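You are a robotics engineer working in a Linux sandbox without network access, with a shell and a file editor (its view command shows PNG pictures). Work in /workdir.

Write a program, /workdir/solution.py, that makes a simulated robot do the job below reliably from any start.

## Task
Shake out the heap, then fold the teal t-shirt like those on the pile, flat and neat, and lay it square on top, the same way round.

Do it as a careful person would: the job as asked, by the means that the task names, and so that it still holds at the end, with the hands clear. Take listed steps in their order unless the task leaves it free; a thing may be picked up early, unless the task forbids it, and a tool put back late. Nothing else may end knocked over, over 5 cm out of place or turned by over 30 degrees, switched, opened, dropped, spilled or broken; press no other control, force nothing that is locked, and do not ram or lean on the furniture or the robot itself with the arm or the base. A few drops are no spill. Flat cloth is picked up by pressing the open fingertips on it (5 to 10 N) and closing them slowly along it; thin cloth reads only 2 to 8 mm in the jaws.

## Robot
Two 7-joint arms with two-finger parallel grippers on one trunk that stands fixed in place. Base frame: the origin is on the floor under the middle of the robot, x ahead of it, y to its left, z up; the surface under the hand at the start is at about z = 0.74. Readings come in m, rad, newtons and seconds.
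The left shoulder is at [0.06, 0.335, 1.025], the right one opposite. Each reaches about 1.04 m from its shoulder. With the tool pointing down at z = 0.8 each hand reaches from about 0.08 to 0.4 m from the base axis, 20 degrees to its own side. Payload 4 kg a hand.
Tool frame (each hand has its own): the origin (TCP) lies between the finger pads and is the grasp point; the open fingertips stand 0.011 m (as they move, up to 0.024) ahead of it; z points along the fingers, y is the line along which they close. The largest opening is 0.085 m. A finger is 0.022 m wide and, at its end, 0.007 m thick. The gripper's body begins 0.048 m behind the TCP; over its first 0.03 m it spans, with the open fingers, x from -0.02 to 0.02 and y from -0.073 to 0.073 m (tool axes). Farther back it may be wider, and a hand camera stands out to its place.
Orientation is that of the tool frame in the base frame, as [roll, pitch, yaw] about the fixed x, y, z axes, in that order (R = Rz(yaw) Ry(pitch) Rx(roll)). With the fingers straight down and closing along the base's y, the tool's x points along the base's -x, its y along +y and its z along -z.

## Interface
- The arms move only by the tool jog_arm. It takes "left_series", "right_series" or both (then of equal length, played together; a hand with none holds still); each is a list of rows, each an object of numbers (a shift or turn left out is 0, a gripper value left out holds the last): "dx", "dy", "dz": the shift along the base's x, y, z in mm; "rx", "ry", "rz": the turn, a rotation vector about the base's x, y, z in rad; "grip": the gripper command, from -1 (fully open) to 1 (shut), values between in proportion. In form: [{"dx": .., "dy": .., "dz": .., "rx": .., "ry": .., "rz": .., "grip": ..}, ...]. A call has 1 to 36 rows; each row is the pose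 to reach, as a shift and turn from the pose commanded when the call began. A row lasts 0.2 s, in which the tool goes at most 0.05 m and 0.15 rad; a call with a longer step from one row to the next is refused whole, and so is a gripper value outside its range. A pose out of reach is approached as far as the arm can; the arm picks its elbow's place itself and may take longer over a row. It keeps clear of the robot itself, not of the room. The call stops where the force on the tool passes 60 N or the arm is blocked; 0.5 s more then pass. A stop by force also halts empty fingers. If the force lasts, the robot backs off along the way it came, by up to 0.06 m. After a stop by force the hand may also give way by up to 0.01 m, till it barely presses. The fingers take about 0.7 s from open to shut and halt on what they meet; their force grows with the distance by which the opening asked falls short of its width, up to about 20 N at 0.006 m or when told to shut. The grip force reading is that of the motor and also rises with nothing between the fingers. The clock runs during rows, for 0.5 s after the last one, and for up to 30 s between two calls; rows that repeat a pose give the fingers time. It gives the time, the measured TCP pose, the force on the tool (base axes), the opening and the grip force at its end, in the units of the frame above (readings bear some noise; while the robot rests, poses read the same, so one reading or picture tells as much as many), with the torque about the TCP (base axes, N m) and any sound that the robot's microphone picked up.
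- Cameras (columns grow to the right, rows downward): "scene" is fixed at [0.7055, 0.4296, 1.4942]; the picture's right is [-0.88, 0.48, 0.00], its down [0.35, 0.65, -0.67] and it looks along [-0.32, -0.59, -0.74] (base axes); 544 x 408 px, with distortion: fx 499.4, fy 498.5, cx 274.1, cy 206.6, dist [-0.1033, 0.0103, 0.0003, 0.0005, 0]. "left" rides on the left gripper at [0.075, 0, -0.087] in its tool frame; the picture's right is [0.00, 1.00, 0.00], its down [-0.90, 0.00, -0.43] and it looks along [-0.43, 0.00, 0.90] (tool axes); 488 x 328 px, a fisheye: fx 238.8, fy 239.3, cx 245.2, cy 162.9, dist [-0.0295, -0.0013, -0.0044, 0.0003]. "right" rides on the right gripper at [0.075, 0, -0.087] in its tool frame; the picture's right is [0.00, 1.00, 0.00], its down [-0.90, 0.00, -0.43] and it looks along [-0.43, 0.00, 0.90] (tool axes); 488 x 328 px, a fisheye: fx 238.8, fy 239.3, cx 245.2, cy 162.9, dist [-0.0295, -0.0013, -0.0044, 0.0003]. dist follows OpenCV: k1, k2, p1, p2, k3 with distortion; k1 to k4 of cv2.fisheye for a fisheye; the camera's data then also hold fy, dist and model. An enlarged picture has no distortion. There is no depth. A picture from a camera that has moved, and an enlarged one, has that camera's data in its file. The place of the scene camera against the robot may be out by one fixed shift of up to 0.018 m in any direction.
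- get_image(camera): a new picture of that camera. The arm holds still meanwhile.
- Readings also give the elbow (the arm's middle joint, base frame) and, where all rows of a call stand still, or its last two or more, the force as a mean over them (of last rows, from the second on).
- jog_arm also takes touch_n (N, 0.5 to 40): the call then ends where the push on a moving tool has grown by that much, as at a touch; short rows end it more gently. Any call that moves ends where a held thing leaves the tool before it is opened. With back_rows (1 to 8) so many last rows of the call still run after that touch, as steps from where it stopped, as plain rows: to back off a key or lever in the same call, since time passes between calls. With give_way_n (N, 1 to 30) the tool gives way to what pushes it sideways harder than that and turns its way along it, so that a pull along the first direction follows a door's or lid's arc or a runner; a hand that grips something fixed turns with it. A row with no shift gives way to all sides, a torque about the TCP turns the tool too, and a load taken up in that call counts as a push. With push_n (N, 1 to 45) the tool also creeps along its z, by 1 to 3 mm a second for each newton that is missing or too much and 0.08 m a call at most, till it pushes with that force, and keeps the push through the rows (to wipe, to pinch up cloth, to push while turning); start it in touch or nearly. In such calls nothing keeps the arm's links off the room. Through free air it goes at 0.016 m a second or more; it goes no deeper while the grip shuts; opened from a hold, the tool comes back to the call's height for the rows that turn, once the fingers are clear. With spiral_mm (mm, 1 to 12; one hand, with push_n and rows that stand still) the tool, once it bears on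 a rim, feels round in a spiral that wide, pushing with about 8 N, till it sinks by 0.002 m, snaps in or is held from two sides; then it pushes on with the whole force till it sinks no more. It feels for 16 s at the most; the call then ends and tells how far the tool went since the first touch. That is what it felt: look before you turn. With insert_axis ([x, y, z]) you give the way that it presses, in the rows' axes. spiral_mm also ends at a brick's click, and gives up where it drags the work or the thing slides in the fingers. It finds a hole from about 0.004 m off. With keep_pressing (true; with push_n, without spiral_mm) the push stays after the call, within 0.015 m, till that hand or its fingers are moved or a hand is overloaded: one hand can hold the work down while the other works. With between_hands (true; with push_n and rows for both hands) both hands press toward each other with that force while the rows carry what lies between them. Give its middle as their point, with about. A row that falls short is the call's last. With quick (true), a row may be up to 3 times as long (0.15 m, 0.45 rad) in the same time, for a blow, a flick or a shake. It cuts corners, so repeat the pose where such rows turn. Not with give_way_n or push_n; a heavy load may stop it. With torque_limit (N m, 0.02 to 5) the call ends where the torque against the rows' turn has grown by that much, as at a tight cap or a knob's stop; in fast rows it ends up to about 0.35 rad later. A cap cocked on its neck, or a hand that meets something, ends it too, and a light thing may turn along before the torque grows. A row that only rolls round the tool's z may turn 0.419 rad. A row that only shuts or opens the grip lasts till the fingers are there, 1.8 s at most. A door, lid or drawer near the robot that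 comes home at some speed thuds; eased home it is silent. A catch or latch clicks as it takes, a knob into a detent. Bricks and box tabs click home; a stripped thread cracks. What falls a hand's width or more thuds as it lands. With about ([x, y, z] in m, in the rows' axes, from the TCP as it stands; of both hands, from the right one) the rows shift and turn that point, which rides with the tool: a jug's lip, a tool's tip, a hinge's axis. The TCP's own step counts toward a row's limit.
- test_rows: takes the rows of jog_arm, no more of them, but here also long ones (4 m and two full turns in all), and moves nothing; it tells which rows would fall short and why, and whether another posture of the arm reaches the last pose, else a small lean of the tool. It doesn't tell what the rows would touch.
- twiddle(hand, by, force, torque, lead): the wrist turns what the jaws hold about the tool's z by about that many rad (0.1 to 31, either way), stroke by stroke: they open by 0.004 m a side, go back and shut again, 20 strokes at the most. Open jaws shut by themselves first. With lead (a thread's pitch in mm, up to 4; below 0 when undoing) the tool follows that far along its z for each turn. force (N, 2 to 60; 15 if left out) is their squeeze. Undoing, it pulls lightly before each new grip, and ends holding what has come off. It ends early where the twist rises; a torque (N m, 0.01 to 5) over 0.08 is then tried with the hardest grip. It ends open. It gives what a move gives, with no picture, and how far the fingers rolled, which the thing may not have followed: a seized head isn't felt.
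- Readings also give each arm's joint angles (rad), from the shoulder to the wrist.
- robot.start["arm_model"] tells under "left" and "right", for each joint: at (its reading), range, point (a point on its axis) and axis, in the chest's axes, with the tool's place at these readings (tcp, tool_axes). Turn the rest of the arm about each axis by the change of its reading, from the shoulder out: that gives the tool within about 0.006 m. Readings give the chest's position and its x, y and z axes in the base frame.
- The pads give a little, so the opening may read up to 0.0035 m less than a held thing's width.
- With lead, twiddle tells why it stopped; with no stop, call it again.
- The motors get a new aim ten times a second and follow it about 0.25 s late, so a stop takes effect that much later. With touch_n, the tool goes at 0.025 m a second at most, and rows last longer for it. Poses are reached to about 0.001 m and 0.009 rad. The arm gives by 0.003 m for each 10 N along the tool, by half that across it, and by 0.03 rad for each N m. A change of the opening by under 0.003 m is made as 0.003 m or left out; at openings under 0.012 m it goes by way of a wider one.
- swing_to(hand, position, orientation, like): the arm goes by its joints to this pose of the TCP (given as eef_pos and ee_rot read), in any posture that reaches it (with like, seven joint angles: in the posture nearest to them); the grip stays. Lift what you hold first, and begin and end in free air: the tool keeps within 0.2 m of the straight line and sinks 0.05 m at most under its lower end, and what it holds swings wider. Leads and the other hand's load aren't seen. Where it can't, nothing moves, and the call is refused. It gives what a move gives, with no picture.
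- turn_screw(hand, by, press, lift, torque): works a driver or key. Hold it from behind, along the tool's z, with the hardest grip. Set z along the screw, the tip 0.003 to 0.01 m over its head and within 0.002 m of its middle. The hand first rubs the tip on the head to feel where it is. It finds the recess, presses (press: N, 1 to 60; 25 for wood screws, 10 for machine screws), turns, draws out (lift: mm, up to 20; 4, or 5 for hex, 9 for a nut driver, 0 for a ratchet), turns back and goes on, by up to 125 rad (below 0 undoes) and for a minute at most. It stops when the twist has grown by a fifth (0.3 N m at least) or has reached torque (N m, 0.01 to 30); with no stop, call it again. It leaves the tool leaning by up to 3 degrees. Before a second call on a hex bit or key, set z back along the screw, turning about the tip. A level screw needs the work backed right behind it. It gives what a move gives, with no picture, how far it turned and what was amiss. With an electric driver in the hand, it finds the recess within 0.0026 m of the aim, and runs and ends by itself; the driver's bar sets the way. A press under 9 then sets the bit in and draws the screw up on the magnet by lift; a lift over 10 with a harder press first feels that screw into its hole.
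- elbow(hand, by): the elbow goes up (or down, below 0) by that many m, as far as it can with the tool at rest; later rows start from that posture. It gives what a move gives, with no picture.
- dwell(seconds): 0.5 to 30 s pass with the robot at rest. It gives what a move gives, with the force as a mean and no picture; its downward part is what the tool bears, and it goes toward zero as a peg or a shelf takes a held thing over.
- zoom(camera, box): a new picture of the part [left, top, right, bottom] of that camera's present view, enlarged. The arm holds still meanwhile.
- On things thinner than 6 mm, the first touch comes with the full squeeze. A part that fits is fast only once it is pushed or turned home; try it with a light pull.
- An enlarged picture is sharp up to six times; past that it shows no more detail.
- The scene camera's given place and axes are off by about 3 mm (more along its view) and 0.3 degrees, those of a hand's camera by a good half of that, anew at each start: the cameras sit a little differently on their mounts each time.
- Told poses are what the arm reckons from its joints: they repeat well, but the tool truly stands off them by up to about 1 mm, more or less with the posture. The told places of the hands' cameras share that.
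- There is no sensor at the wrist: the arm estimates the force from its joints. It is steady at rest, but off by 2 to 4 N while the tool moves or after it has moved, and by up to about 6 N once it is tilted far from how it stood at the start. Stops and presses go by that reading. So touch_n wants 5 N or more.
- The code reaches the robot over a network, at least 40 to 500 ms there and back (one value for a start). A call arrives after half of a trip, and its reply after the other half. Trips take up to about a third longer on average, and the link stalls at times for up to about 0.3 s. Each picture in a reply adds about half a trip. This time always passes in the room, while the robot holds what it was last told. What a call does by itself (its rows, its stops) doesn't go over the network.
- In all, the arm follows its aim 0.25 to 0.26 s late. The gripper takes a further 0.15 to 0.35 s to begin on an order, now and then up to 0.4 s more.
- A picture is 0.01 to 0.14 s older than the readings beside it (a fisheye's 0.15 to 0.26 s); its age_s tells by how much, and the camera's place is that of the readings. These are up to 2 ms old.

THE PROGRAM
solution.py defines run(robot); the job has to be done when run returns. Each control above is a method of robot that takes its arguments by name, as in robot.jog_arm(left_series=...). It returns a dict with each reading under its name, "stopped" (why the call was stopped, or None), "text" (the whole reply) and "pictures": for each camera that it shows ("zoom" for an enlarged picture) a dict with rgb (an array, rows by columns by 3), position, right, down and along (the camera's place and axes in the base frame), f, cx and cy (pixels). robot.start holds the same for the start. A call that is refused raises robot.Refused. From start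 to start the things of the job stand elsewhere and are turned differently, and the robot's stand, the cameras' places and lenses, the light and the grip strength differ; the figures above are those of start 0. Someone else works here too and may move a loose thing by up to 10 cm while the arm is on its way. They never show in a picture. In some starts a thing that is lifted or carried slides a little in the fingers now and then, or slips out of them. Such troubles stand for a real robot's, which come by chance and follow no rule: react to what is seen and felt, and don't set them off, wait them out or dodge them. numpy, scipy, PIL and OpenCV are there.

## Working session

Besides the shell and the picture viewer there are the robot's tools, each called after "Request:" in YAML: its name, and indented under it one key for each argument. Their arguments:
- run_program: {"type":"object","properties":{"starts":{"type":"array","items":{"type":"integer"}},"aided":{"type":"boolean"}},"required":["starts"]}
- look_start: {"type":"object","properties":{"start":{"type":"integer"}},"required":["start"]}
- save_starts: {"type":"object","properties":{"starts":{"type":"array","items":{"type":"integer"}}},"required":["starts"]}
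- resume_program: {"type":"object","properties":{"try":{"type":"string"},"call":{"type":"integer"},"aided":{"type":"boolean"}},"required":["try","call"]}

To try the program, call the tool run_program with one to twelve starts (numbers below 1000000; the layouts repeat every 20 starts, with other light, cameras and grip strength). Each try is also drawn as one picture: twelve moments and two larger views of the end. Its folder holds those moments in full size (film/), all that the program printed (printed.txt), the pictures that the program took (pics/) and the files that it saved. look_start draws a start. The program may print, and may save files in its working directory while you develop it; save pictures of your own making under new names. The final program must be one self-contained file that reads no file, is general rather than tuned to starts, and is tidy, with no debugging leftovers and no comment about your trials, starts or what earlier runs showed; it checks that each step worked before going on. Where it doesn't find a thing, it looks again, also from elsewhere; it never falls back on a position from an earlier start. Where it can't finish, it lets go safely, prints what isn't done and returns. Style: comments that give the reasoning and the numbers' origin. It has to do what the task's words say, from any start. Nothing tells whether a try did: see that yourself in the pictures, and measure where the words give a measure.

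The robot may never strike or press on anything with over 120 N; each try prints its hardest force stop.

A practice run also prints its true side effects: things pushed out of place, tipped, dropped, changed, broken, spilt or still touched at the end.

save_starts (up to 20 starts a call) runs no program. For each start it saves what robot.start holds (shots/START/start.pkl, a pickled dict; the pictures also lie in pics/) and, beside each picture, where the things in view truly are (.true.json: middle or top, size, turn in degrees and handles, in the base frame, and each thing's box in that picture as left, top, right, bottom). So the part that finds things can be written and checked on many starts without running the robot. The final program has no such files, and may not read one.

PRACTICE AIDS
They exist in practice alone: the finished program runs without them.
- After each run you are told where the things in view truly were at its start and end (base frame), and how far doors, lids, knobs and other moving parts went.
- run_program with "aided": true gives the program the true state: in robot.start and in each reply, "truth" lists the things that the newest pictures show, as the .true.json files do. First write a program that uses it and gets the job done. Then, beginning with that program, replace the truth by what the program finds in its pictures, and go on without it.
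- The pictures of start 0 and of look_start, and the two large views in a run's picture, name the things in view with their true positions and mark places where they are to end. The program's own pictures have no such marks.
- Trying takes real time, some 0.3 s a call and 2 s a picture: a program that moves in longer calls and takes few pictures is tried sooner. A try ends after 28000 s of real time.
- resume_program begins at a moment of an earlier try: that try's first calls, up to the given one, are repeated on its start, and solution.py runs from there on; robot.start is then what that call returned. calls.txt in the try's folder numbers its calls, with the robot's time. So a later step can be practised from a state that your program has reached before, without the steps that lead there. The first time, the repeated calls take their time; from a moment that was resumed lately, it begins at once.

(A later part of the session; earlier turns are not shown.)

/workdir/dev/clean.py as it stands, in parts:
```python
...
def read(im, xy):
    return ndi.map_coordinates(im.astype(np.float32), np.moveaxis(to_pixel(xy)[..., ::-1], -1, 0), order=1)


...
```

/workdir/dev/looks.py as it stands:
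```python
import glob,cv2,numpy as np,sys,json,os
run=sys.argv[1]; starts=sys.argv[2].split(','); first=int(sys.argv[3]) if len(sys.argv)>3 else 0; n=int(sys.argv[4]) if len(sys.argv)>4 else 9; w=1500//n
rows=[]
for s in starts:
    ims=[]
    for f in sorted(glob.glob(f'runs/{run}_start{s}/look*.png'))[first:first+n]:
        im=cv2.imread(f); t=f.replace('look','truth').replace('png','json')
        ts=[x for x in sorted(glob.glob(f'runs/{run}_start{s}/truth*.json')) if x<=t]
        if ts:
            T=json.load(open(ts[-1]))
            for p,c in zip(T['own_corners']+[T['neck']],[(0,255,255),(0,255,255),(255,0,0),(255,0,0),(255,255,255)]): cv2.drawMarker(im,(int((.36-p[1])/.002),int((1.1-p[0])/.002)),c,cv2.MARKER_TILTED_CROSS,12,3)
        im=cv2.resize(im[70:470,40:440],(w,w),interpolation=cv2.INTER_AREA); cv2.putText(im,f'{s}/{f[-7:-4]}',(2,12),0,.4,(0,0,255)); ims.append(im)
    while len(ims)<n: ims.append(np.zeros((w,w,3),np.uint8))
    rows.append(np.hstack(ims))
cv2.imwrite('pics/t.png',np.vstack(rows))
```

View /workdir/pics/t.png

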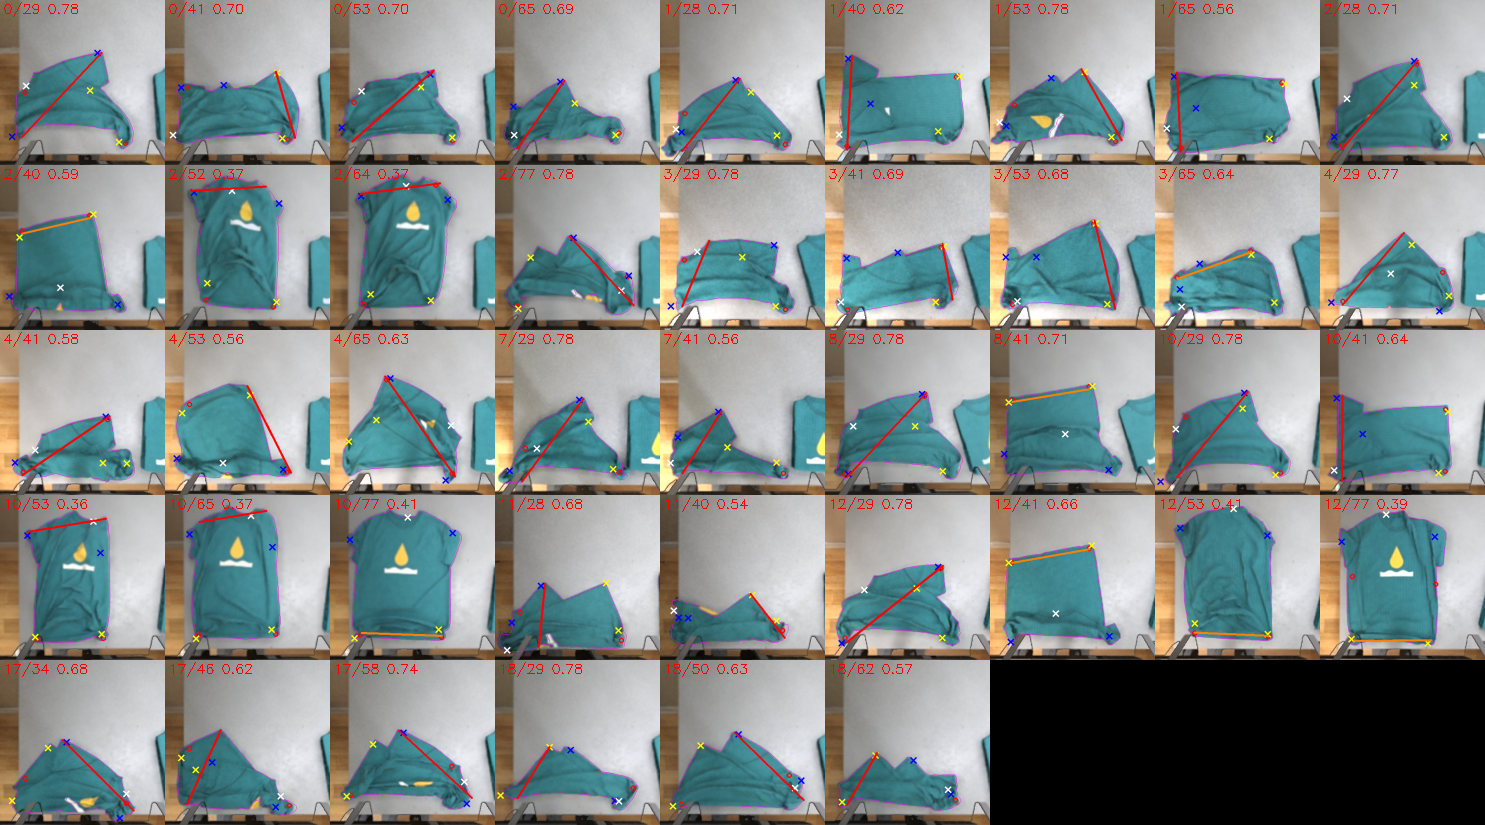

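Request:
run_program:
  starts: [0,2,5,6,7,9,10,12,13,14,15,19]
  aided: true

```text
start 0: the program ran to its end; ended at 499 s after 131 calls; force stops 0; side effects: tee is still touched; picture: runs/016_start0/film.png
truly, at the start (base frame, m): teal t-shirt middle [0.494, -0.145, 0.793], its own corners (two of the hem, then the upper outer ends) [[0.574, -0.175, 0.742], [0.546, -0.16, 0.742], [0.591, -0.064, 0.751], [0.571, -0.097, 0.748]], the middle of its top edge [0.465, -0.153, 0.836], 11% lying open
truly, at the end (base frame, m): teal t-shirt middle [0.509, -0.089, 0.748], its own corners (two of the hem, then the upper outer ends) [[0.318, 0.07, 0.759], [0.28, -0.333, 0.774], [0.714, -0.305, 0.742], [0.633, 0.128, 0.741]], the middle of its top edge [0.789, -0.032, 0.742], 72% lying open; folded t-shirt middle [0.469, -0.601, 0.749], turned -87.0 degrees; folded t-shirt middle [0.457, -0.609, 0.769], turned -86.0 degrees
variant 0 {}
time limit
shake_out@7 776 lay_from_tips@28 701 lay_from_hem@40 478 lay_from_hem@52 453 change_hands@57 420 lay_from_hem@76 440 lay_from_hem@88 446 lay_from_hem@100 441 lay_from_hem@112 446 lay_from_hem@124 445 calls 131 real 3225

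start 2: the program ran to its end; ended at 487 s after 126 calls; force stops 0; side effects: tee is still touched; picture: runs/016_start2/film.png
truly, at the start (base frame, m): teal t-shirt middle [0.498, -0.122, 0.78], its own corners (two of the hem, then the upper outer ends) [[0.372, -0.118, 0.742], [0.519, -0.111, 0.741], [0.4, -0.244, 0.741], [0.42, -0.058, 0.741]], the middle of its top edge [0.633, -0.152, 0.743], 13% lying open
truly, at the end (base frame, m): teal t-shirt middle [0.359, -0.092, 0.751], its own corners (two of the hem, then the upper outer ends) [[0.583, -0.306, 0.742], [0.273, -0.356, 0.753], [0.574, -0.034, 0.742], [0.312, 0.2, 0.741]], the middle of its top edge [0.245, 0.077, 0.745], 44% lying open; folded t-shirt middle [0.436, -0.557, 0.769], turned -90.0 degrees; folded t-shirt middle [0.451, -0.555, 0.749], turned -92.0 degrees
variant 2 {'IRON': True}
not done: the shirt slipped out of the fingers
not done: the fingers got no cloth
time limit
shake_out@7 746 lay_from_tips@28 644 lay_from_hem@40 461 halve@52 453 fold_right@60 recover@71 shake_out@77 746 lay_from_tips@98 recover@104 shake_out@110 705 calls 126 real 3639

start 5: the program ran to its end; ended at 343 s after 89 calls; force stops 0; side effects: none; picture: runs/016_start5/film.png
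truly, at the start (base frame, m): teal t-shirt middle [0.494, -0.145, 0.793], its own corners (two of the hem, then the upper outer ends) [[0.574, -0.175, 0.742], [0.546, -0.161, 0.742], [0.591, -0.064, 0.751], [0.571, -0.097, 0.748]], the middle of its top edge [0.465, -0.153, 0.836], 11% lying open
truly, at the end (base frame, m): teal t-shirt middle [0.422, -0.482, 0.78], its own corners (two of the hem, then the upper outer ends) [[0.557, -0.245, 0.742], [0.381, -0.394, 0.757], [0.456, -0.458, 0.78], [0.479, -0.307, 0.772]], the middle of its top edge [0.609, -0.564, 0.781], 36% lying open
variant 5 {'SIDE_INSET': 0.01}
not done: the print does not show on the pile
shake_out@7 777 lay_from_tips@28 630 lay_from_hem@40 463 halve@54 454 fold_right@62 square_up@77 recover@88 calls 89 real 2617

start 6: the program ran to its end; ended at 470 s after 119 calls; force stops 0; side effects: tee is still touched; picture: runs/016_start6/film.png
truly, at the start (base frame, m): teal t-shirt middle [0.494, -0.145, 0.793], its own corners (two of the hem, then the upper outer ends) [[0.574, -0.175, 0.742], [0.546, -0.161, 0.742], [0.591, -0.064, 0.751], [0.571, -0.097, 0.748]], the middle of its top edge [0.465, -0.153, 0.836], 11% lying open
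truly, at the end (base frame, m): teal t-shirt middle [0.533, -0.104, 0.746], its own corners (two of the hem, then the upper outer ends) [[0.3, 0.094, 0.761], [0.266, -0.335, 0.767], [0.693, -0.338, 0.741], [0.674, 0.152, 0.741]], the middle of its top edge [0.836, -0.072, 0.742], 80% lying open; folded t-shirt middle [0.462, -0.588, 0.749], turned -98.0 degrees; folded t-shirt middle [0.448, -0.583, 0.769], turned -97.0 degrees
variant 6 {'SIDE_INSET': 0.01, 'IRON': True}
time limit
shake_out@7 774 lay_from_tips@28 430 lay_from_hem@40 426 lay_from_hem@52 454 lay_from_hem@64 467 lay_from_hem@76 465 lay_from_hem@88 450 lay_from_hem@100 455 lay_from_hem@112 455 calls 119 real 3273

start 7: the program ran to its end; ended at 517 s after 132 calls; force stops 0; side effects: tee is still touched; picture: runs/016_start7/film.png
truly, at the start (base frame, m): teal t-shirt middle [0.506, -0.135, 0.793], its own corners (two of the hem, then the upper outer ends) [[0.426, -0.105, 0.742], [0.454, -0.119, 0.742], [0.409, -0.216, 0.751], [0.429, -0.183, 0.748]], the middle of its top edge [0.535, -0.127, 0.836], 11% lying open
truly, at the end (base frame, m): teal t-shirt middle [0.434, -0.094, 0.748], its own corners (two of the hem, then the upper outer ends) [[0.591, 0.122, 0.742], [0.513, -0.311, 0.75], [0.486, -0.354, 0.763], [0.489, 0.152, 0.741]], the middle of its top edge [0.623, -0.109, 0.742], 50% lying open; folded t-shirt middle [0.457, -0.501, 0.769], turned -91.0 degrees; folded t-shirt middle [0.472, -0.5, 0.749], turned -92.0 degrees
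variant 7 {'SINK': 0.003}
time limit
shake_out@7 744 lay_from_tips@28 592 lay_from_hem@40 390 lay_from_tips@52 620 lay_from_hem@64 460 change_hands@69 444 lay_from_hem@88 460 lay_from_hem@100 447 lay_from_hem@112 458 halve@124 455 fold_right@132 calls 132 real 3399

start 9: the program ran to its end; ended at 388 s after 97 calls; force stops 0; side effects: none; picture: runs/016_start9/film.png
truly, at the start (base frame, m): teal t-shirt middle [0.494, -0.145, 0.793], its own corners (two of the hem, then the upper outer ends) [[0.574, -0.175, 0.742], [0.546, -0.161, 0.742], [0.591, -0.064, 0.751], [0.571, -0.097, 0.748]], the middle of its top edge [0.465, -0.153, 0.836], 11% lying open; folded t-shirt middle [0.452, -0.538, 0.769], turned -96.0 degrees; folded t-shirt middle [0.465, -0.543, 0.749], turned -97.0 degrees
truly, at the end (base frame, m): teal t-shirt middle [0.398, -0.508, 0.797], its own corners (two of the hem, then the upper outer ends) [[0.414, -0.337, 0.742], [0.341, -0.436, 0.795], [0.458, -0.483, 0.781], [0.491, -0.474, 0.784]], the middle of its top edge [0.594, -0.532, 0.781], 29% lying open
variant 9 {'SINK': 0.003, 'IRON': True}
shake_out@7 775 lay_from_tips@28 666 lay_from_hem@40 459 halve@52 452 fold_right@60 square_up@75 fold_left@86 calls 97 real 2757

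start 10: the program ran to its end; ended at 374 s after 103 calls; force stops 0; side effects: none; picture: runs/016_start10/film.png
truly, at the start (base frame, m): teal t-shirt middle [0.498, -0.122, 0.78], its own corners (two of the hem, then the upper outer ends) [[0.372, -0.118, 0.742], [0.519, -0.111, 0.741], [0.4, -0.244, 0.741], [0.42, -0.058, 0.741]], the middle of its top edge [0.633, -0.152, 0.743], 13% lying open
truly, at the end (base frame, m): teal t-shirt middle [0.399, -0.603, 0.793], its own corners (two of the hem, then the upper outer ends) [[0.361, -0.409, 0.752], [0.347, -0.468, 0.743], [0.5, -0.601, 0.781], [0.458, -0.614, 0.786]], the middle of its top edge [0.602, -0.637, 0.781], 32% lying open
variant 10 {'CENTRE_PULL': False}
shake_out@7 755 lay_from_tips@28 683 lay_from_hem@40 472 halve@52 453 fold_right@58 square_up@74 fold_left@92 calls 103 real 2756

start 12: the program ran to its end; ended at 479 s after 123 calls; force stops 0; side effects: none; picture: runs/016_start12/film.png
truly, at the start (base frame, m): teal t-shirt middle [0.494, -0.145, 0.793], its own corners (two of the hem, then the upper outer ends) [[0.574, -0.175, 0.742], [0.546, -0.161, 0.742], [0.591, -0.064, 0.751], [0.571, -0.097, 0.748]], the middle of its top edge [0.465, -0.153, 0.836], 11% lying open
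truly, at the end (base frame, m): teal t-shirt middle [0.452, -0.569, 0.782], its own corners (two of the hem, then the upper outer ends) [[0.597, -0.339, 0.742], [0.455, -0.494, 0.751], [0.484, -0.577, 0.786], [0.551, -0.476, 0.793]], the middle of its top edge [0.589, -0.694, 0.781], 35% lying open
variant 12 {'IRON': True, 'TENT_INSET': 0.012}
not done: the print does not show on the pile
shake_out@7 779 lay_from_tips@28 634 lay_from_hem@40 464 lay_from_hem@52 435 change_hands@57 436 lay_from_hem@76 465 halve@88 455 fold_right@96 square_up@111 recover@122 calls 123 real 3285

start 13: the program ran to its end; ended at 466 s after 113 calls; force stops 0; side effects: none; picture: runs/016_start13/film.png
truly, at the start (base frame, m): teal t-shirt middle [0.506, -0.135, 0.793], its own corners (two of the hem, then the upper outer ends) [[0.426, -0.105, 0.742], [0.454, -0.119, 0.742], [0.409, -0.216, 0.751], [0.429, -0.183, 0.748]], the middle of its top edge [0.535, -0.127, 0.836], 11% lying open
truly, at the end (base frame, m): teal t-shirt middle [0.397, -0.495, 0.78], its own corners (two of the hem, then the upper outer ends) [[0.545, -0.268, 0.742], [0.352, -0.418, 0.742], [0.441, -0.487, 0.78], [0.469, -0.293, 0.769]], the middle of its top edge [0.58, -0.562, 0.781], 35% lying open
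variant 13 {'SIDE_INSET': 0.01, 'HEM_INSET': 0.03, 'TENT_INSET': 0.012}
not done: the print does not show on the pile
shake_out@7 734 lay_from_tips@28 352 lay_from_tips@42 413 lay_from_hem@54 461 change_hands@59 450 halve@80 454 fold_right@86 square_up@101 recover@112 calls 113 real 3280

start 14: the program ran to its end; ended at 425 s after 98 calls; force stops 0; side effects: none; picture: runs/016_start14/film.png
truly, at the start (base frame, m): teal t-shirt middle [0.498, -0.122, 0.78], its own corners (two of the hem, then the upper outer ends) [[0.372, -0.118, 0.742], [0.519, -0.111, 0.741], [0.4, -0.244, 0.741], [0.419, -0.058, 0.741]], the middle of its top edge [0.633, -0.152, 0.743], 13% lying open
truly, at the end (base frame, m): teal t-shirt middle [0.386, -0.596, 0.796], its own corners (two of the hem, then the upper outer ends) [[0.331, -0.411, 0.75], [0.334, -0.464, 0.748], [0.482, -0.581, 0.781], [0.465, -0.578, 0.785]], the middle of its top edge [0.571, -0.582, 0.781], 29% lying open
variant 14 {'SIDE_INSET': 0.01, 'IRON': True, 'CENTRE_PULL': False}
shake_out@7 777 lay_from_tips@28 706 lay_from_hem@40 444 halve@52 439 fold_right@60 square_up@76 fold_left@87 calls 98 real 2942

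start 15: the program ran to its end; ended at 480 s after 119 calls; force stops 0; side effects: tee is still touched; picture: runs/016_start15/film.png
truly, at the start (base frame, m): teal t-shirt middle [0.494, -0.145, 0.793], its own corners (two of the hem, then the upper outer ends) [[0.574, -0.175, 0.742], [0.546, -0.16, 0.742], [0.591, -0.064, 0.751], [0.571, -0.097, 0.748]], the middle of its top edge [0.465, -0.153, 0.836], 11% lying open
truly, at the end (base frame, m): teal t-shirt middle [0.559, -0.101, 0.746], its own corners (two of the hem, then the upper outer ends) [[0.297, 0.121, 0.768], [0.299, -0.296, 0.75], [0.719, -0.332, 0.741], [0.723, 0.16, 0.742]], the middle of its top edge [0.845, -0.119, 0.742], 80% lying open; folded t-shirt middle [0.464, -0.522, 0.769], turned -81.0 degrees; folded t-shirt middle [0.475, -0.511, 0.749], turned -82.0 degrees
variant 15 {'HEM_INSET': 0.03}
time limit
shake_out@7 773 lay_from_tips@28 677 lay_from_hem@40 453 lay_from_hem@52 449 change_hands@57 433 lay_from_hem@76 459 lay_from_hem@88 452 lay_from_tips@100 524 lay_from_hem@112 453 calls 119 real 3353

start 19: the program ran to its end; ended at 334 s after 87 calls; force stops 0; side effects: none; picture: runs/016_start19/film.png
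truly, at the start (base frame, m): teal t-shirt middle [0.498, -0.122, 0.78], its own corners (two of the hem, then the upper outer ends) [[0.372, -0.118, 0.742], [0.519, -0.111, 0.741], [0.4, -0.244, 0.741], [0.42, -0.058, 0.741]], the middle of its top edge [0.633, -0.152, 0.743], 13% lying open
truly, at the end (base frame, m): teal t-shirt middle [0.406, -0.532, 0.779], its own corners (two of the hem, then the upper outer ends) [[0.519, -0.288, 0.743], [0.371, -0.488, 0.768], [0.437, -0.513, 0.781], [0.432, -0.377, 0.762]], the middle of its top edge [0.58, -0.569, 0.781], 35% lying open
variant 19 {'SINK': 0.003, 'SIDE_INSET': 0.01, 'IRON': True}
not done: the print does not show on the pile
shake_out@7 767 lay_from_tips@28 652 lay_from_hem@40 481 halve@52 453 fold_right@60 square_up@75 recover@86 calls 87 real 2496
```

```bash
cd /workdir; cat > dev/folds.py <<'E'
import sys,glob,cv2,numpy as np
run=sys.argv[1]; starts=sys.argv[2].split(','); n=int(sys.argv[3]) if len(sys.argv)>3 else 6; w=1500//n; rows=[]
for s in starts:
    d=f'runs/{run}_start{s}/'; ims=[]
    log=open(d+'log.txt').read(); import re
    h=[int(x) for x in re.findall(r'halve@(\d+)',log)]
    fs=[f for f in sorted(glob.glob(d+'look*.png')) if h and int(f[-7:-4])>=h[0]-2][:2]+sorted(glob.glob(d+'pile*.png'))
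    if len(fs)>n: fs=fs[:n-1]+fs[-1:]
    for f in fs:
        im=cv2.imread(f)
        if 'look' in f: im=im[70:450,50:430]
        im=cv2.resize(im,(w,w),interpolation=cv2.INTER_AREA); cv2.putText(im,f'{s}/{f[-7:-4]}',(2,12),0,.45,(0,0,255)); ims.append(im)
    while len(ims)<n: ims.append(np.zeros((w,w,3),np.uint8))
    rows.append(np.hstack(ims))
cv2.imwrite('pics/t.png',np.vstack(rows))
E
python3 dev/folds.py 016 5,9,10,14 5
```

```text
(no output)
```

View /workdir/pics/t.png

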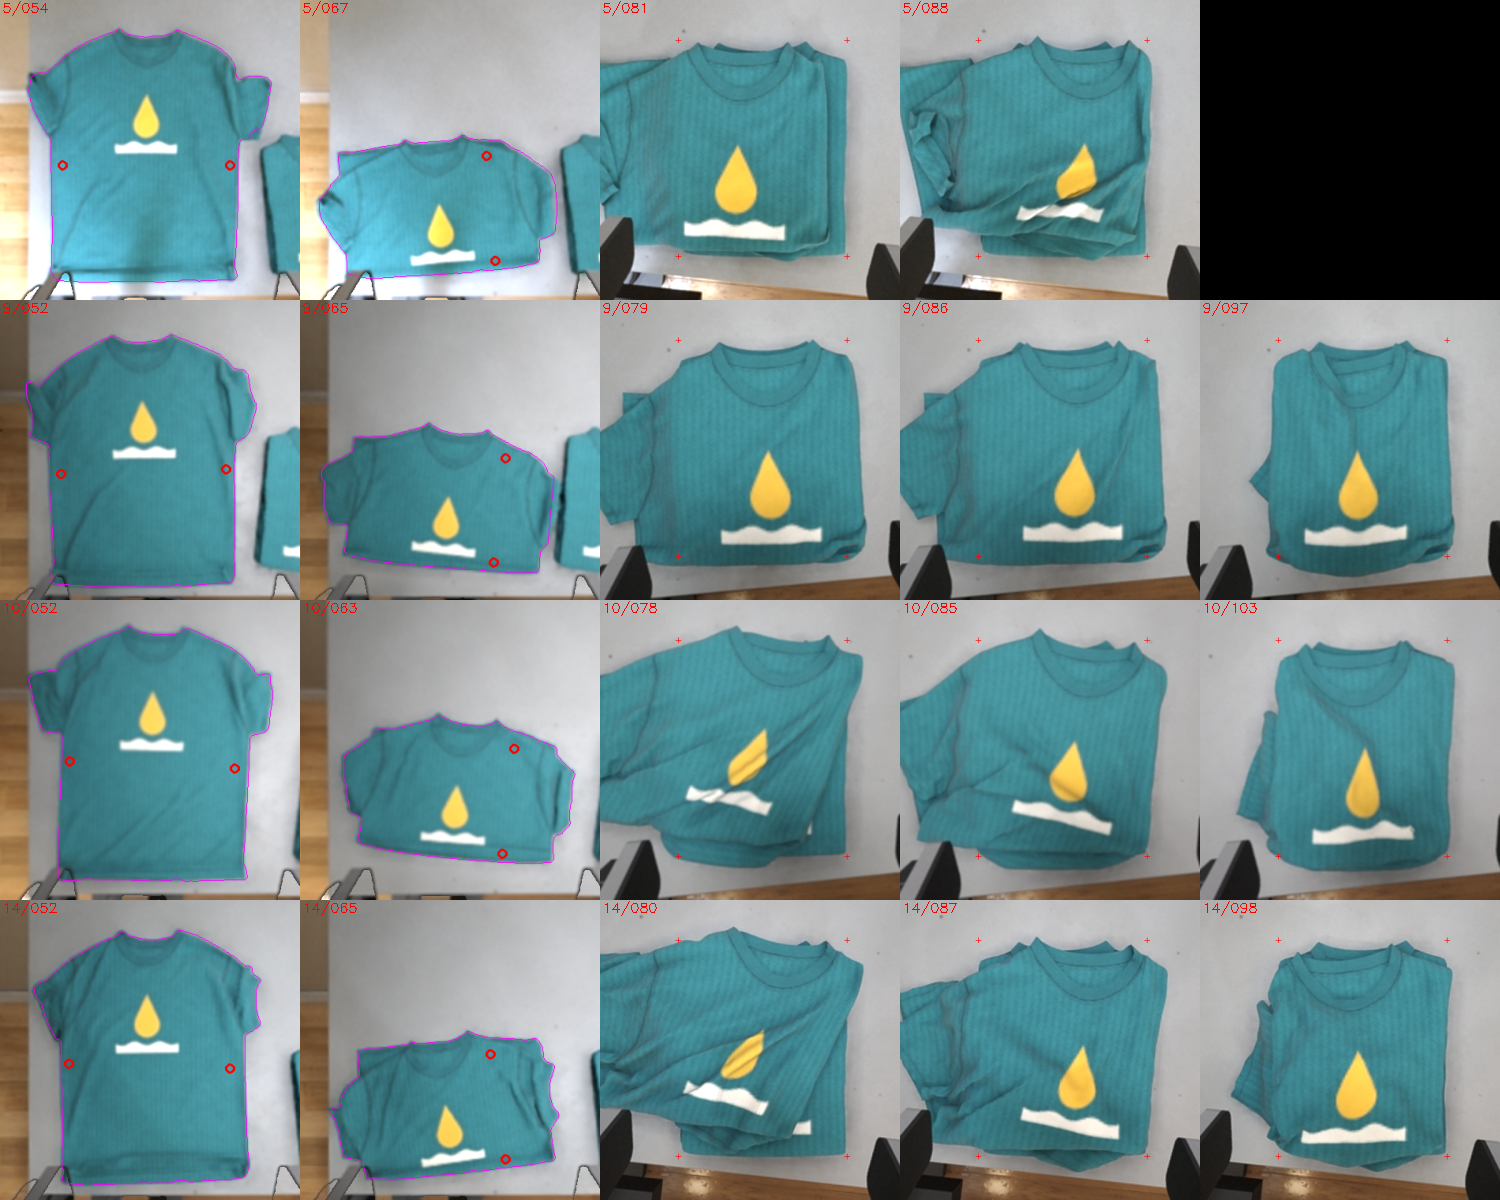

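```bash
cd /workdir; python3 dev/folds.py 016 12,13,19,2 5; cp pics/t.png pics/t2.png; python3 dev/looks.py 016 0,6,15,7 3 8; for s in 0 6 15 7; do echo $s; grep flat runs/016_start$s/log.txt; done
```

```text
0
   flat 233 150 332 390 [157,239] [202,241] [203,313]
   flat 231 182 349 359 [208,233] [215,234] [270,299]
   flat 229 126 329 367 [198,248] [214,251] [236,308]
   flat 229 135 336 361 [154,247] [180,247] [228,313]
   flat 234 135 325 366 [152,246] [189,246] [220,314]
6
   flat 222 9 346 401 [124,204] [168,220] [180,307]
   flat 233 159 358 379 [194,224] [220,234] [238,305]
   flat 231 187 366 375 [226,241] [233,242] [285,296]
   flat 243 204 363 370 [234,233] [238,235] [301,316]
   flat 237 172 333 400 [237,223] [251,238] [270,341]
   flat 242 189 349 385 [236,235] [241,240] [252,314]
   flat 247 196 349 375 [213,239] [224,243] [248,302]
15
   flat 233 165 279 360 [190,226] [193,235] [231,310]
   flat 224 172 312 334 [184,227] [206,229] [252,291]
   flat 239 188 286 306 [226,227] [242,234] [244,314]
7
   flat 236 198 361 406 [173,230] [213,236] [219,301]
   flat 244 205 365 413 [224,235] [239,241] [243,306]
   flat 235 163 344 428 [196,219] [249,235] [267,318]
   flat 249 204 376 393 [234,236] [237,238] [278,299]
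```

View /workdir/pics/t2.png

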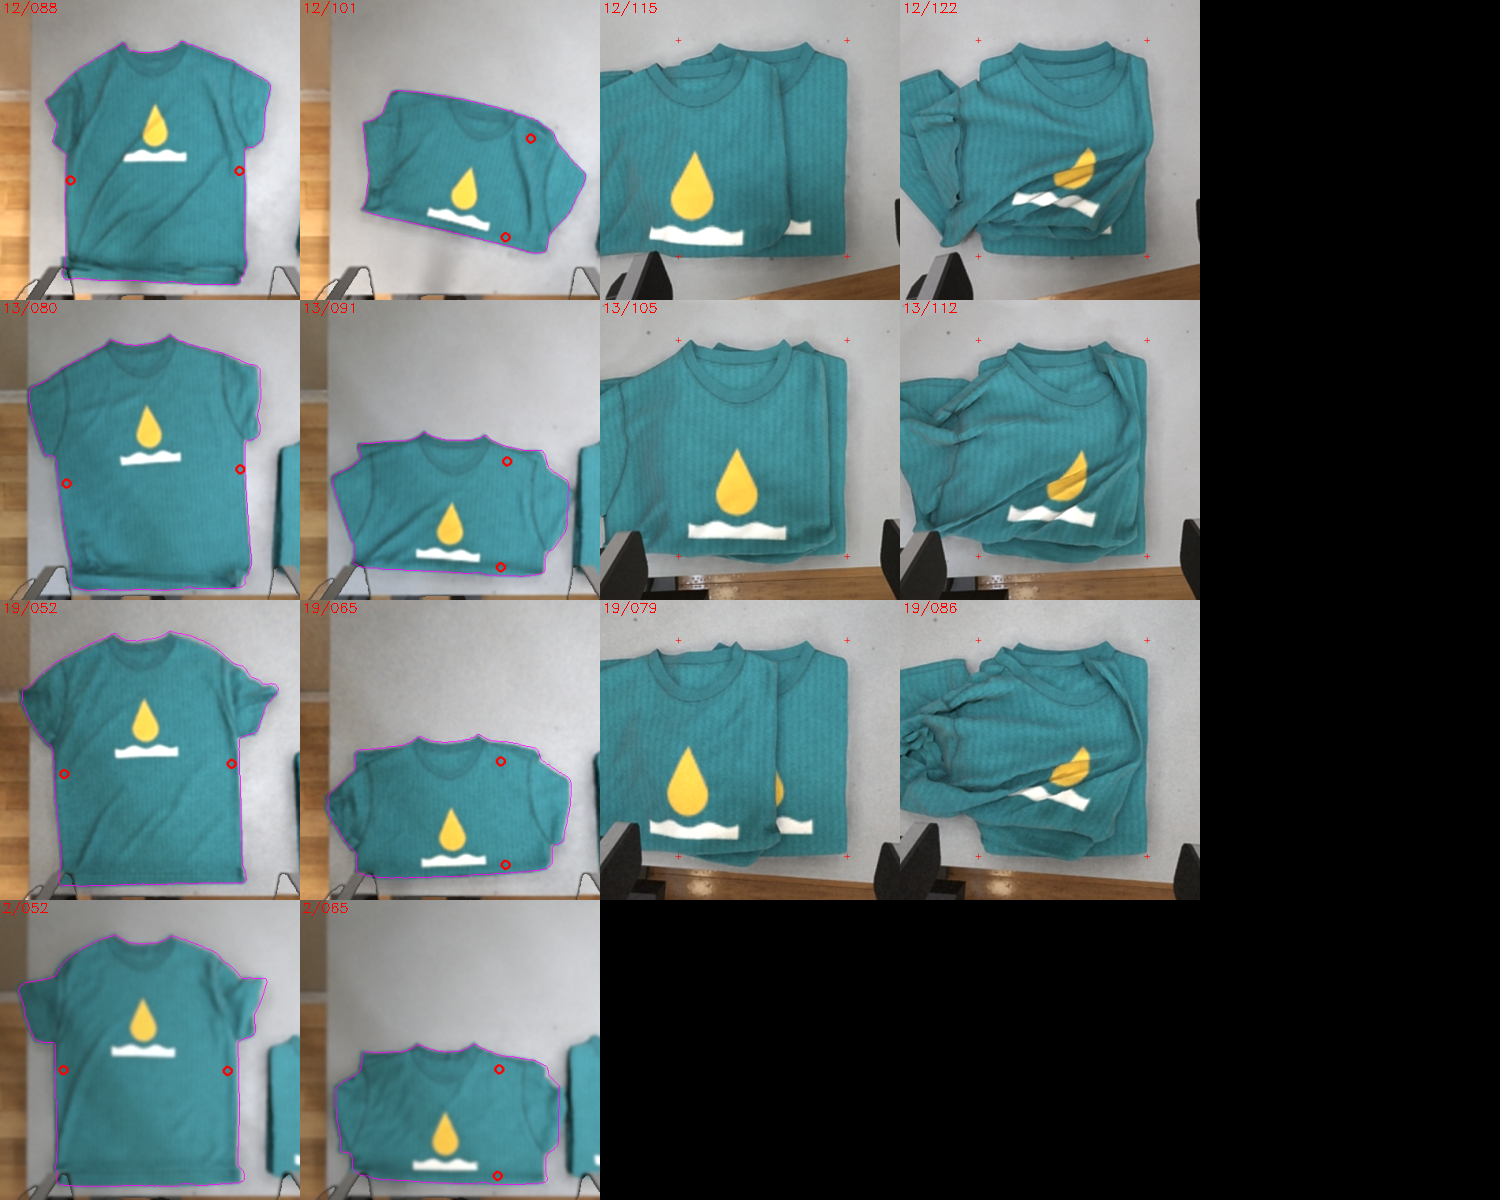

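View /workdir/pics/t.png

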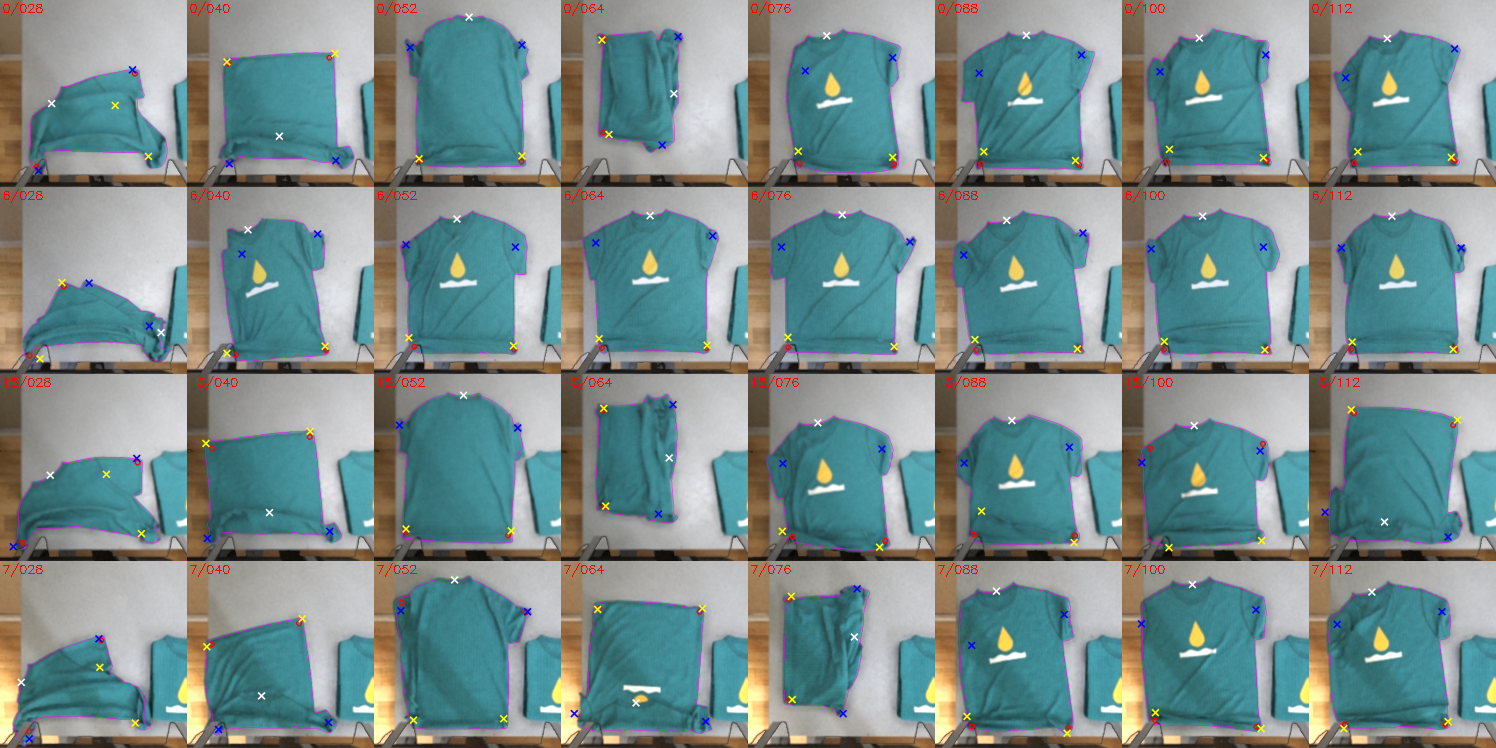

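```bash
cd /workdir; for s in 5 9 10; do echo "--- $s"; sed -n '/== halve/,$p' runs/016_start$s/log.txt | grep -v "swing swing\|clear<" | sed 's/ q[-0-9.,]*//g; s/jog_a //' | cut -c1-210; done
```

```text
--- 5
== halve
57 pinch<_pinch t=237/1976 l[542,100,767] w3.2 F6 r[543,-322,767] w2.8 F7 
58 pinch<_pinch t=239/1997 l[542,100,767] w3.2 F6 r[542,-322,766] w24.8 F6 
59 pinch<_pinch t=244/2042 l[542,101,767] w3.2 F6 r[543,-322,767] w4.0 F12 
60 halve<f t=247/2077 l[660,148,1133] w3.2 F-1 r[702,-274,1129] w4.0 F-1 
61 stretch<_stretch t=248/2088 l[658,164,1134] w3.2 F-2 r[704,-288,1130] w4.0 F-1 
  span 0.454
   tent 213 -212 444
62 halve<f t=259/2183 l[272,118,777] w25.6 F-1 r[318,-325,777] w24.8 F0 
== fold_right
   TRUE [[573,157],[575,-272],[470,-342],[462,203],[594,-79]] 0.51
   half 5 5
   half edges [-114,-115,-112] [218,223,221] [[246,275,300],[243,292,294]]
72 pinch<_pinch t=296/2308 l[301,-238,770] w2.4 F6 r[567,-211,768] w2.8 F6 
   stop 70
73 fold_right<f t=300/2343 l[291,-55,987] w2.4 F-2 r[550,-43,989] w2.8 F-2 
74 fold_right<f t=306/2418 l[307,-628,818] w2.4 F-1 r[570,-622,829] w2.8 F0 
75 fold_right<f t=308/2442 l[308,-629,818] w24.4 F-1 r[570,-622,830] w24.8 F1 
== square_up
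   TRUE [[208,294],[14,160],[72,100],[105,311],[215,36]] [[-100,274],[-92,-101],[201,-88],[208,294]] 0.813
   square 3 -65 3
83 pinch<_pinch t=333/2565 l[339,140,1370] w85.2 F-1 r[448,-614,808] w5.2 F5 
84 square_up<f t=336/2598 l[339,140,1370] w85.2 F-1 r[459,-682,816] w20.0 F1 
   TRUE [[200,291],[10,161],[78,90],[116,238],[219,-32]] [[-68,243],[-88,-109],[237,-108],[201,290]] 0.82
== recover
89 recover<f t=343/2617 l[339,140,1370] w40.4 F0 r[394,-549,1222] w40.0 F-1 
shake_out@7 777 lay_from_tips@28 630 lay_from_hem@40 463 halve@54 454 fold_right@62 square_up@77 recover@88 calls 89 real 2617
--- 9
== halve
55 pinch<_pinch t=242/1857 l[521,104,767] w2.6 F8 r[534,-312,766] w2.9 F7 
56 pinch<_pinch t=244/1878 l[521,105,766] w25.3 F9 r[533,-313,766] w24.3 F8 
57 pinch<_pinch t=254/1971 l[523,104,766] w4.5 F16 r[534,-311,766] w6.1 F15 
58 halve<f t=257/2010 l[721,75,1126] w4.5 F1 r[685,-343,1128] w4.8 F-2 
59 stretch<_stretch t=259/2022 l[722,92,1127] w4.5 F3 r[683,-358,1128] w4.8 F0 
  span 0.452
   tent 213 -206 442
60 halve<f t=265/2077 l[340,123,777] w25.6 F3 r[298,-320,777] w25.3 F-0 
== fold_right
   TRUE [[614,112],[549,-323],[441,-369],[532,216],[623,-140]] 0.52
   half -7 -7
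   half edges [-113,-119,-123] [215,223,210] [[248,313,325],[248,262,258]]
70 pinch<_pinch t=303/2207 l[301,-232,770] w8.3 F7 r[561,-259,768] w2.6 F8 
   stop 24
71 fold_right<f t=306/2256 l[318,-53,986] w4.5 F0 r[579,-92,989] w2.6 F-0 
72 fold_right<f t=313/2356 l[291,-634,819] w4.5 F1 r[553,-678,829] w2.6 F1 
73 fold_right<f t=315/2383 l[291,-634,818] w25.3 F-1 r[554,-678,830] w25.6 F0 
== square_up
   TRUE [[158,234],[-63,142],[67,36],[64,327],[213,-7]] [[-96,-160],[200,-144],[64,327],[-123,223]] 0.822
   square 10 -17 -2
81 pinch<_pinch t=337/2451 l[340,140,1370] w84.8 F3 r[549,-658,807] w1.9 F5 
82 square_up<f t=340/2479 l[340,140,1370] w84.8 F2 r[552,-680,815] w19.8 F-0 
   TRUE [[157,232],[-63,141],[67,36],[71,314],[212,-17]] [[-95,-160],[205,-151],[158,237],[-121,221]] 0.821
   square 8 -8 -1
== fold_left
89 pinch<_pinch t=361/2599 l[291,-397,808] w2.9 F6 r[568,-418,805] w1.9 F5 
   back 170
90 fold_left<f t=364/2639 l[282,-553,1011] w2.9 F-0 r[554,-592,1020] w1.9 F-1 
91 fold_left<f t=374/2737 l[306,-378,826] w25.0 F0 r[577,-418,832] w25.3 F-1 
   TRUE [[6,196],[-58,90],[63,54],[95,66],[203,18]] [[-110,148],[-94,-142],[205,-124],[200,135]] 0.837
shake_out@7 775 lay_from_tips@28 666 lay_from_hem@40 459 halve@52 452 fold_right@60 square_up@75 fold_left@86 calls 97 real 2757
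--- 10
== halve
55 pinch<_pinch t=221/1716 l[553,84,766] w3.6 F4 r[535,-334,766] w3.3 F3 
56 halve<f t=224/1754 l[735,40,1132] w3.3 F1 r[699,-376,1134] w2.7 F-2 
57 stretch<_stretch t=225/1766 l[737,57,1133] w3.3 F-0 r[697,-395,1134] w2.7 F-2 
  span 0.453
   tent 206 -213 443
58 halve<f t=236/1878 l[355,92,777] w25.2 F-0 r[310,-352,777] w25.2 F0 
== fold_right
   TRUE [[632,64],[574,-378],[520,-407],[547,107],[642,-167]] 0.5
   half -5 -8
   half edges [-115,-120,-117] [219,223,206] [[237,275,296],[263,292,287]]
68 pinch<_pinch t=274/2016 l[320,-256,769] w6.0 F4 r[586,-280,768] w3.6 F5 
   stop 126
69 fold_right<f t=277/2048 l[341,-76,988] w5.1 F-0 r[601,-113,988] w2.4 F-1 
70 fold_right<f t=283/2116 l[303,-630,818] w3.6 F3 r[567,-677,831] w2.4 F-1 
71 fold_right<f t=284/2137 l[303,-630,817] w24.9 F1 r[567,-677,831] w2.4 F-2 
72 fold_right<f t=288/2182 l[303,-630,818] w24.9 F1 r[555,-803,822] w24.9 F-1 
== square_up
   TRUE [[171,329],[-32,143],[130,59],[140,327],[233,-28]] [[-136,-5],[204,-158],[171,329],[-57,301]] 0.815
   square -29 -43 10
80 pinch<_pinch t=312/2298 l[339,140,1371] w85.2 F-0 r[330,-690,808] w4.5 F3 
81 square_up<f t=316/2341 l[339,140,1371] w85.2 F-1 r[298,-754,816] w20.4 F-2 
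   TRUE [[127,305],[-43,143],[104,40],[97,301],[219,-38]] [[-114,-121],[188,-167],[127,305],[-98,248]] 0.818
   square -9 -3 13
87 pinch<_pinch t=330/2476 l[339,141,1371] w85.2 F0 r[297,-712,810] w6.3 F13 
88 square_up<f t=333/2507 l[339,140,1371] w85.2 F1 r[297,-756,812] w20.4 F1 
   TRUE [[99,288],[-53,144],[103,40],[71,282],[218,-37]] [[-127,-115],[190,-163],[99,288],[-126,208]] 0.823
   square -9 12 8
== fold_left
95 pinch<_pinch t=353/2632 l[345,-496,810] w7.5 F5 r[602,-565,806] w2.4 F3 
   back 170
96 fold_left<f t=356/2673 l[301,-643,1001] w2.7 F1 r[558,-729,1021] w2.4 F-1 
97 fold_left<f t=362/2733 l[318,-476,825] w24.3 F1 r[579,-519,832] w25.2 F-1 
   TRUE [[-56,217],[-64,157],[102,40],[61,23],[207,14]] [[-111,-132],[190,-146],[201,121],[-56,217]] 0.837
shake_out@7 755 lay_from_tips@28 683 lay_from_hem@40 472 halve@52 453 fold_right@58 square_up@74 fold_left@92 calls 103 real 2756
```

```bash
cd /workdir; for s in 2 12 13 14 19; do echo "--- $s"; sed -n '/== fold_right/,$p' runs/016_start$s/log.txt | grep "pinch<_pinch\|TRUE\|fold_right<" | grep -v swing | sed 's/ q[-0-9.,]*//g; s/jog_a //' | cut -c1-170 | head -6; done; cat runs/016_start9/truth097.json; ls runs/016_start9 runs/016_start9/film runs/016_start9/pics
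```

```text
--- 2
   TRUE [[575,97],[533,-356],[466,-399],[430,140],[576,-116]] 0.5
70 pinch<_pinch t=262/2034 l[264,-244,770] w7.6 F6 r[534,-242,768] w8.8 F6 
71 fold_right<f t=263/2052 l[267,-180,845] w0.0 F-1 r[533,-194,848] w3.6 F-0 ['stopped in row 5 (left hand): the held thing left the tool; the commanded pose is now the m
   TRUE [[577,95],[533,-351],[497,-363],[430,140],[577,-121]] 0.47
79 pinch<_pinch t=288/2163 l[339,140,1370] w85.2 F-1 r[281,-328,768] w6.0 F12 
   TRUE [[603,-167],[400,-214],[377,-245],[600,-87],[556,-85]] 0.16
--- 12
   TRUE [[709,29],[598,-383],[516,-414],[641,39],[677,-196]] 0.49
106 pinch<_pinch t=434/3079 l[361,-265,771] w5.6 F5 r[612,-324,768] w1.9 F4 
107 fold_right<f t=437/3101 l[408,-88,986] w2.4 F-1 r[651,-162,989] w1.9 F-2 
108 fold_right<f t=443/3146 l[314,-627,817] w2.4 F0 r[564,-700,829] w1.9 F-4 
109 fold_right<f t=445/3160 l[314,-627,817] w25.6 F-0 r[564,-700,830] w25.2 F-2 
   TRUE [[154,367],[19,157],[46,156],[98,335],[194,118]] [[-91,-22],[188,-22],[171,365],[-127,334]] 0.817
--- 13
   TRUE [[592,109],[566,-350],[466,-385],[506,133],[604,-134]] 0.51
96 pinch<_pinch t=417/3025 l[284,-251,770] w6.5 F6 r[553,-264,768] w7.1 F8 
97 fold_right<f t=420/3056 l[299,-68,987] w3.7 F-1 r[561,-94,989] w3.1 F-0 
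98 fold_right<f t=426/3139 l[273,-638,818] w3.7 F-1 r[540,-670,830] w3.1 F-2 
99 fold_right<f t=428/3157 l[274,-639,817] w24.8 F-2 r[539,-670,830] w25.2 F-2 
   TRUE [[166,317],[-23,156],[68,92],[95,310],[215,39]] [[-93,-109],[202,-92],[166,317],[-114,269]] 0.816
--- 14
   TRUE [[576,109],[588,-336],[543,-327],[417,160],[596,-99]] 0.5
70 pinch<_pinch t=325/2305 l[307,-263,771] w3.2 F8 r[570,-222,768] w2.1 F7 
71 fold_right<f t=328/2340 l[285,-80,985] w3.2 F-1 r[544,-54,988] w2.1 F-0 
72 fold_right<f t=334/2411 l[286,-634,818] w3.2 F2 r[548,-625,830] w2.1 F0 
73 fold_right<f t=336/2440 l[286,-634,818] w25.3 F1 r[548,-625,830] w2.1 F0 
74 fold_right<f t=340/2486 l[286,-634,818] w25.3 F1 r[564,-770,822] w25.3 F-0 
--- 19
   TRUE [[569,115],[563,-346],[476,-377],[451,170],[597,-115]] 0.52
70 pinch<_pinch t=287/2183 l[293,-263,769] w8.5 F6 r[554,-246,767] w2.0 F9 
71 fold_right<f t=290/2220 l[285,-81,986] w7.5 F1 r[543,-80,988] w2.0 F1 
72 fold_right<f t=296/2292 l[285,-635,819] w7.5 F1 r[545,-637,830] w2.0 F0 
73 fold_right<f t=298/2310 l[286,-635,818] w24.8 F1 r[546,-636,830] w25.2 F0 
   TRUE [[193,367],[12,142],[60,160],[80,405],[217,121]] [[-102,352],[-124,12],[198,-21],[199,362]] 0.815
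runs/016_start9:
calls.txt
film
film.png
log.txt
look007.png
look011.png
look017.png
look028.png
look040.png
look052.png
look065.png
mask007.npz
mask011.npz
mask017.npz
mask028.npz
mask040.npz
mask052.npz
mask065.npz
pics
pile079.png
pile086.png
pile097.png
printed.txt
solution.py
truth004.json
truth005.json
truth007.json
truth011.json
truth017.json
truth027.json
truth028.json
truth039.json
truth040.json
truth051.json
truth052.json
truth064.json
truth065.json
truth067.json
truth078.json
truth085.json
truth096.json

runs/016_start9/film:
00_0s.png
01_29s.png
02_63s.png
03_83s.png
04_108s.png
05_142s.png
06_166s.png
07_202s.png
08_244s.png
09_290s.png
10_342s.png
11_388s.png

runs/016_start9/pics:
000_left.json
000_left.png
000_right.json
000_right.png
000_scene.json
000_scene.png
006_left.json
006_left.png
007_right.json
007_right.png
010_right.json
010_right.png
016_left.json
016_left.png
025_right.json
025_right.png
040_left.json
040_left.png
041_right.json
041_right.png
056_left.json
056_left.png
057_right.json
057_right.png
072_left.json
072_left.png
073_right.json
073_right.png
089_left.json
089_left.png
090_right.json
090_right.png
092_right.json
092_right.png
106_right.json
106_right.png
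107_zoom.json
107_zoom.png
114_right.json
114_right.png
115_zoom.json
115_zoom.png
127_right.json
127_right.png
128_zoom.json
128_zoom.pngcat: runs/016_start9/truth097.json: No such file or directory
```

```bash
cd /workdir; ls runs | tr '\n' ' '; ls dev; for d in runs/0{08,09,10,11,12,13,14}_*; do echo "$d: $(head -c 150 $d/printed.txt | head -2 | tr '\n' ' ')"; done | cut -c1-170
```

```text
002_start1 003_start0 004_start0 004_start1 004_start2 005_start0 006_start0 007_start0 007_start1 007_start10 007_start12 007_start18 007_start2 007_start7 007_start8 008_start0 009_start10 010_start10 011_start10 012_start10 013_start10 014_start10 015_start0 015_start1 015_start10 015_start11 015_start12 015_start17 015_start18 015_start2 015_start3 015_start4 015_start7 015_start8 016_start0 016_start10 016_start12 016_start13 016_start14 016_start15 016_start19 016_start2 016_start5 016_start6 016_start7 016_start9 base.py
chk.py
clean.py
dry.py
e1.py
e10.py
e11.py
e2.py
e3.py
e4.py
e5.py
e6.py
e7.py
e8.py
e9.py
ed.py
fake.py
fitik.py
folds.py
hooks.py
job.py
kin.py
looks.py
m1.py
m2.py
m3.py
mk.sh
off.py
p1.py
p2.py
see.py
sheet.py
sw.py
t1.py
t2.py
t3.py
variants.py
runs/008_start0: view [0.4,0.0,-0.5,0.9,0.4,1.9,-0.7][0,0,42] [-0.7,-0.2,-1.0,0.9,-0.0,1.9,-0.3][-6,5,41]  pin [0.4,0.0,-0.5,0.9,0.4,1.9,-0.7][0,0,42] [-0.3,0.8,-1.0,1
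runs/009_start10: 1 clear(1) t=50/1  l[361,139,1349,0,28] w85 F1 q-0.1 r[360,-179,1350,0,27] w85 F-1 q-1.6 2 swing t=55/4  l[361,139,1349,0,28] w85 F2 q-0.1 r[360,-180,
runs/010_start10: 1 clear(1) t=50/0  l[361,139,1349,0,28] w85 F1 q-0.1 r[360,-179,1350,0,27] w85 F-1 q-1.6 2 swing t=55/3  l[361,139,1349,0,28] w85 F2 q-0.1 r[360,-180,
runs/011_start10: 1 clear(1) t=50/0  l[361,139,1349,0,28] w85 F1 q-0.1 r[360,-179,1350,0,27] w85 F-1 q-1.6 2 swing t=56/4  l[361,139,1349,0,28] w85 F2 q-0.1 r[360,-180,
runs/012_start10: 1 carry(23) t=84/40  l[280,137,1420,-64,72] w4 F1 q-1.2 r[281,-307,1420,64,72] w2 F-0 q-1.6 2 scene TRUE [[294,125,1425],[303,-288,1417],[294,-320,865
runs/013_start10: 1 clear(1) t=103/1  l[360,140,1350,0,27] w85 F-0 q0.0 r[360,-180,1350,0,27] w85 F-2 q-0.1 frame [ 0.972 -0.078] [-1.     0.003] 0.679 
runs/014_start10: 1 clear(1) t=95/2  l[361,140,1350,0,27] w85 F2 q0.1 s3 r[359,-180,1350,0,27] w85 F-2 q-0.1 s-9    LIKE [-0.1  0.4 -1.9  0.9  1.1  2.2 -1.1] [-0.3  0.2
```

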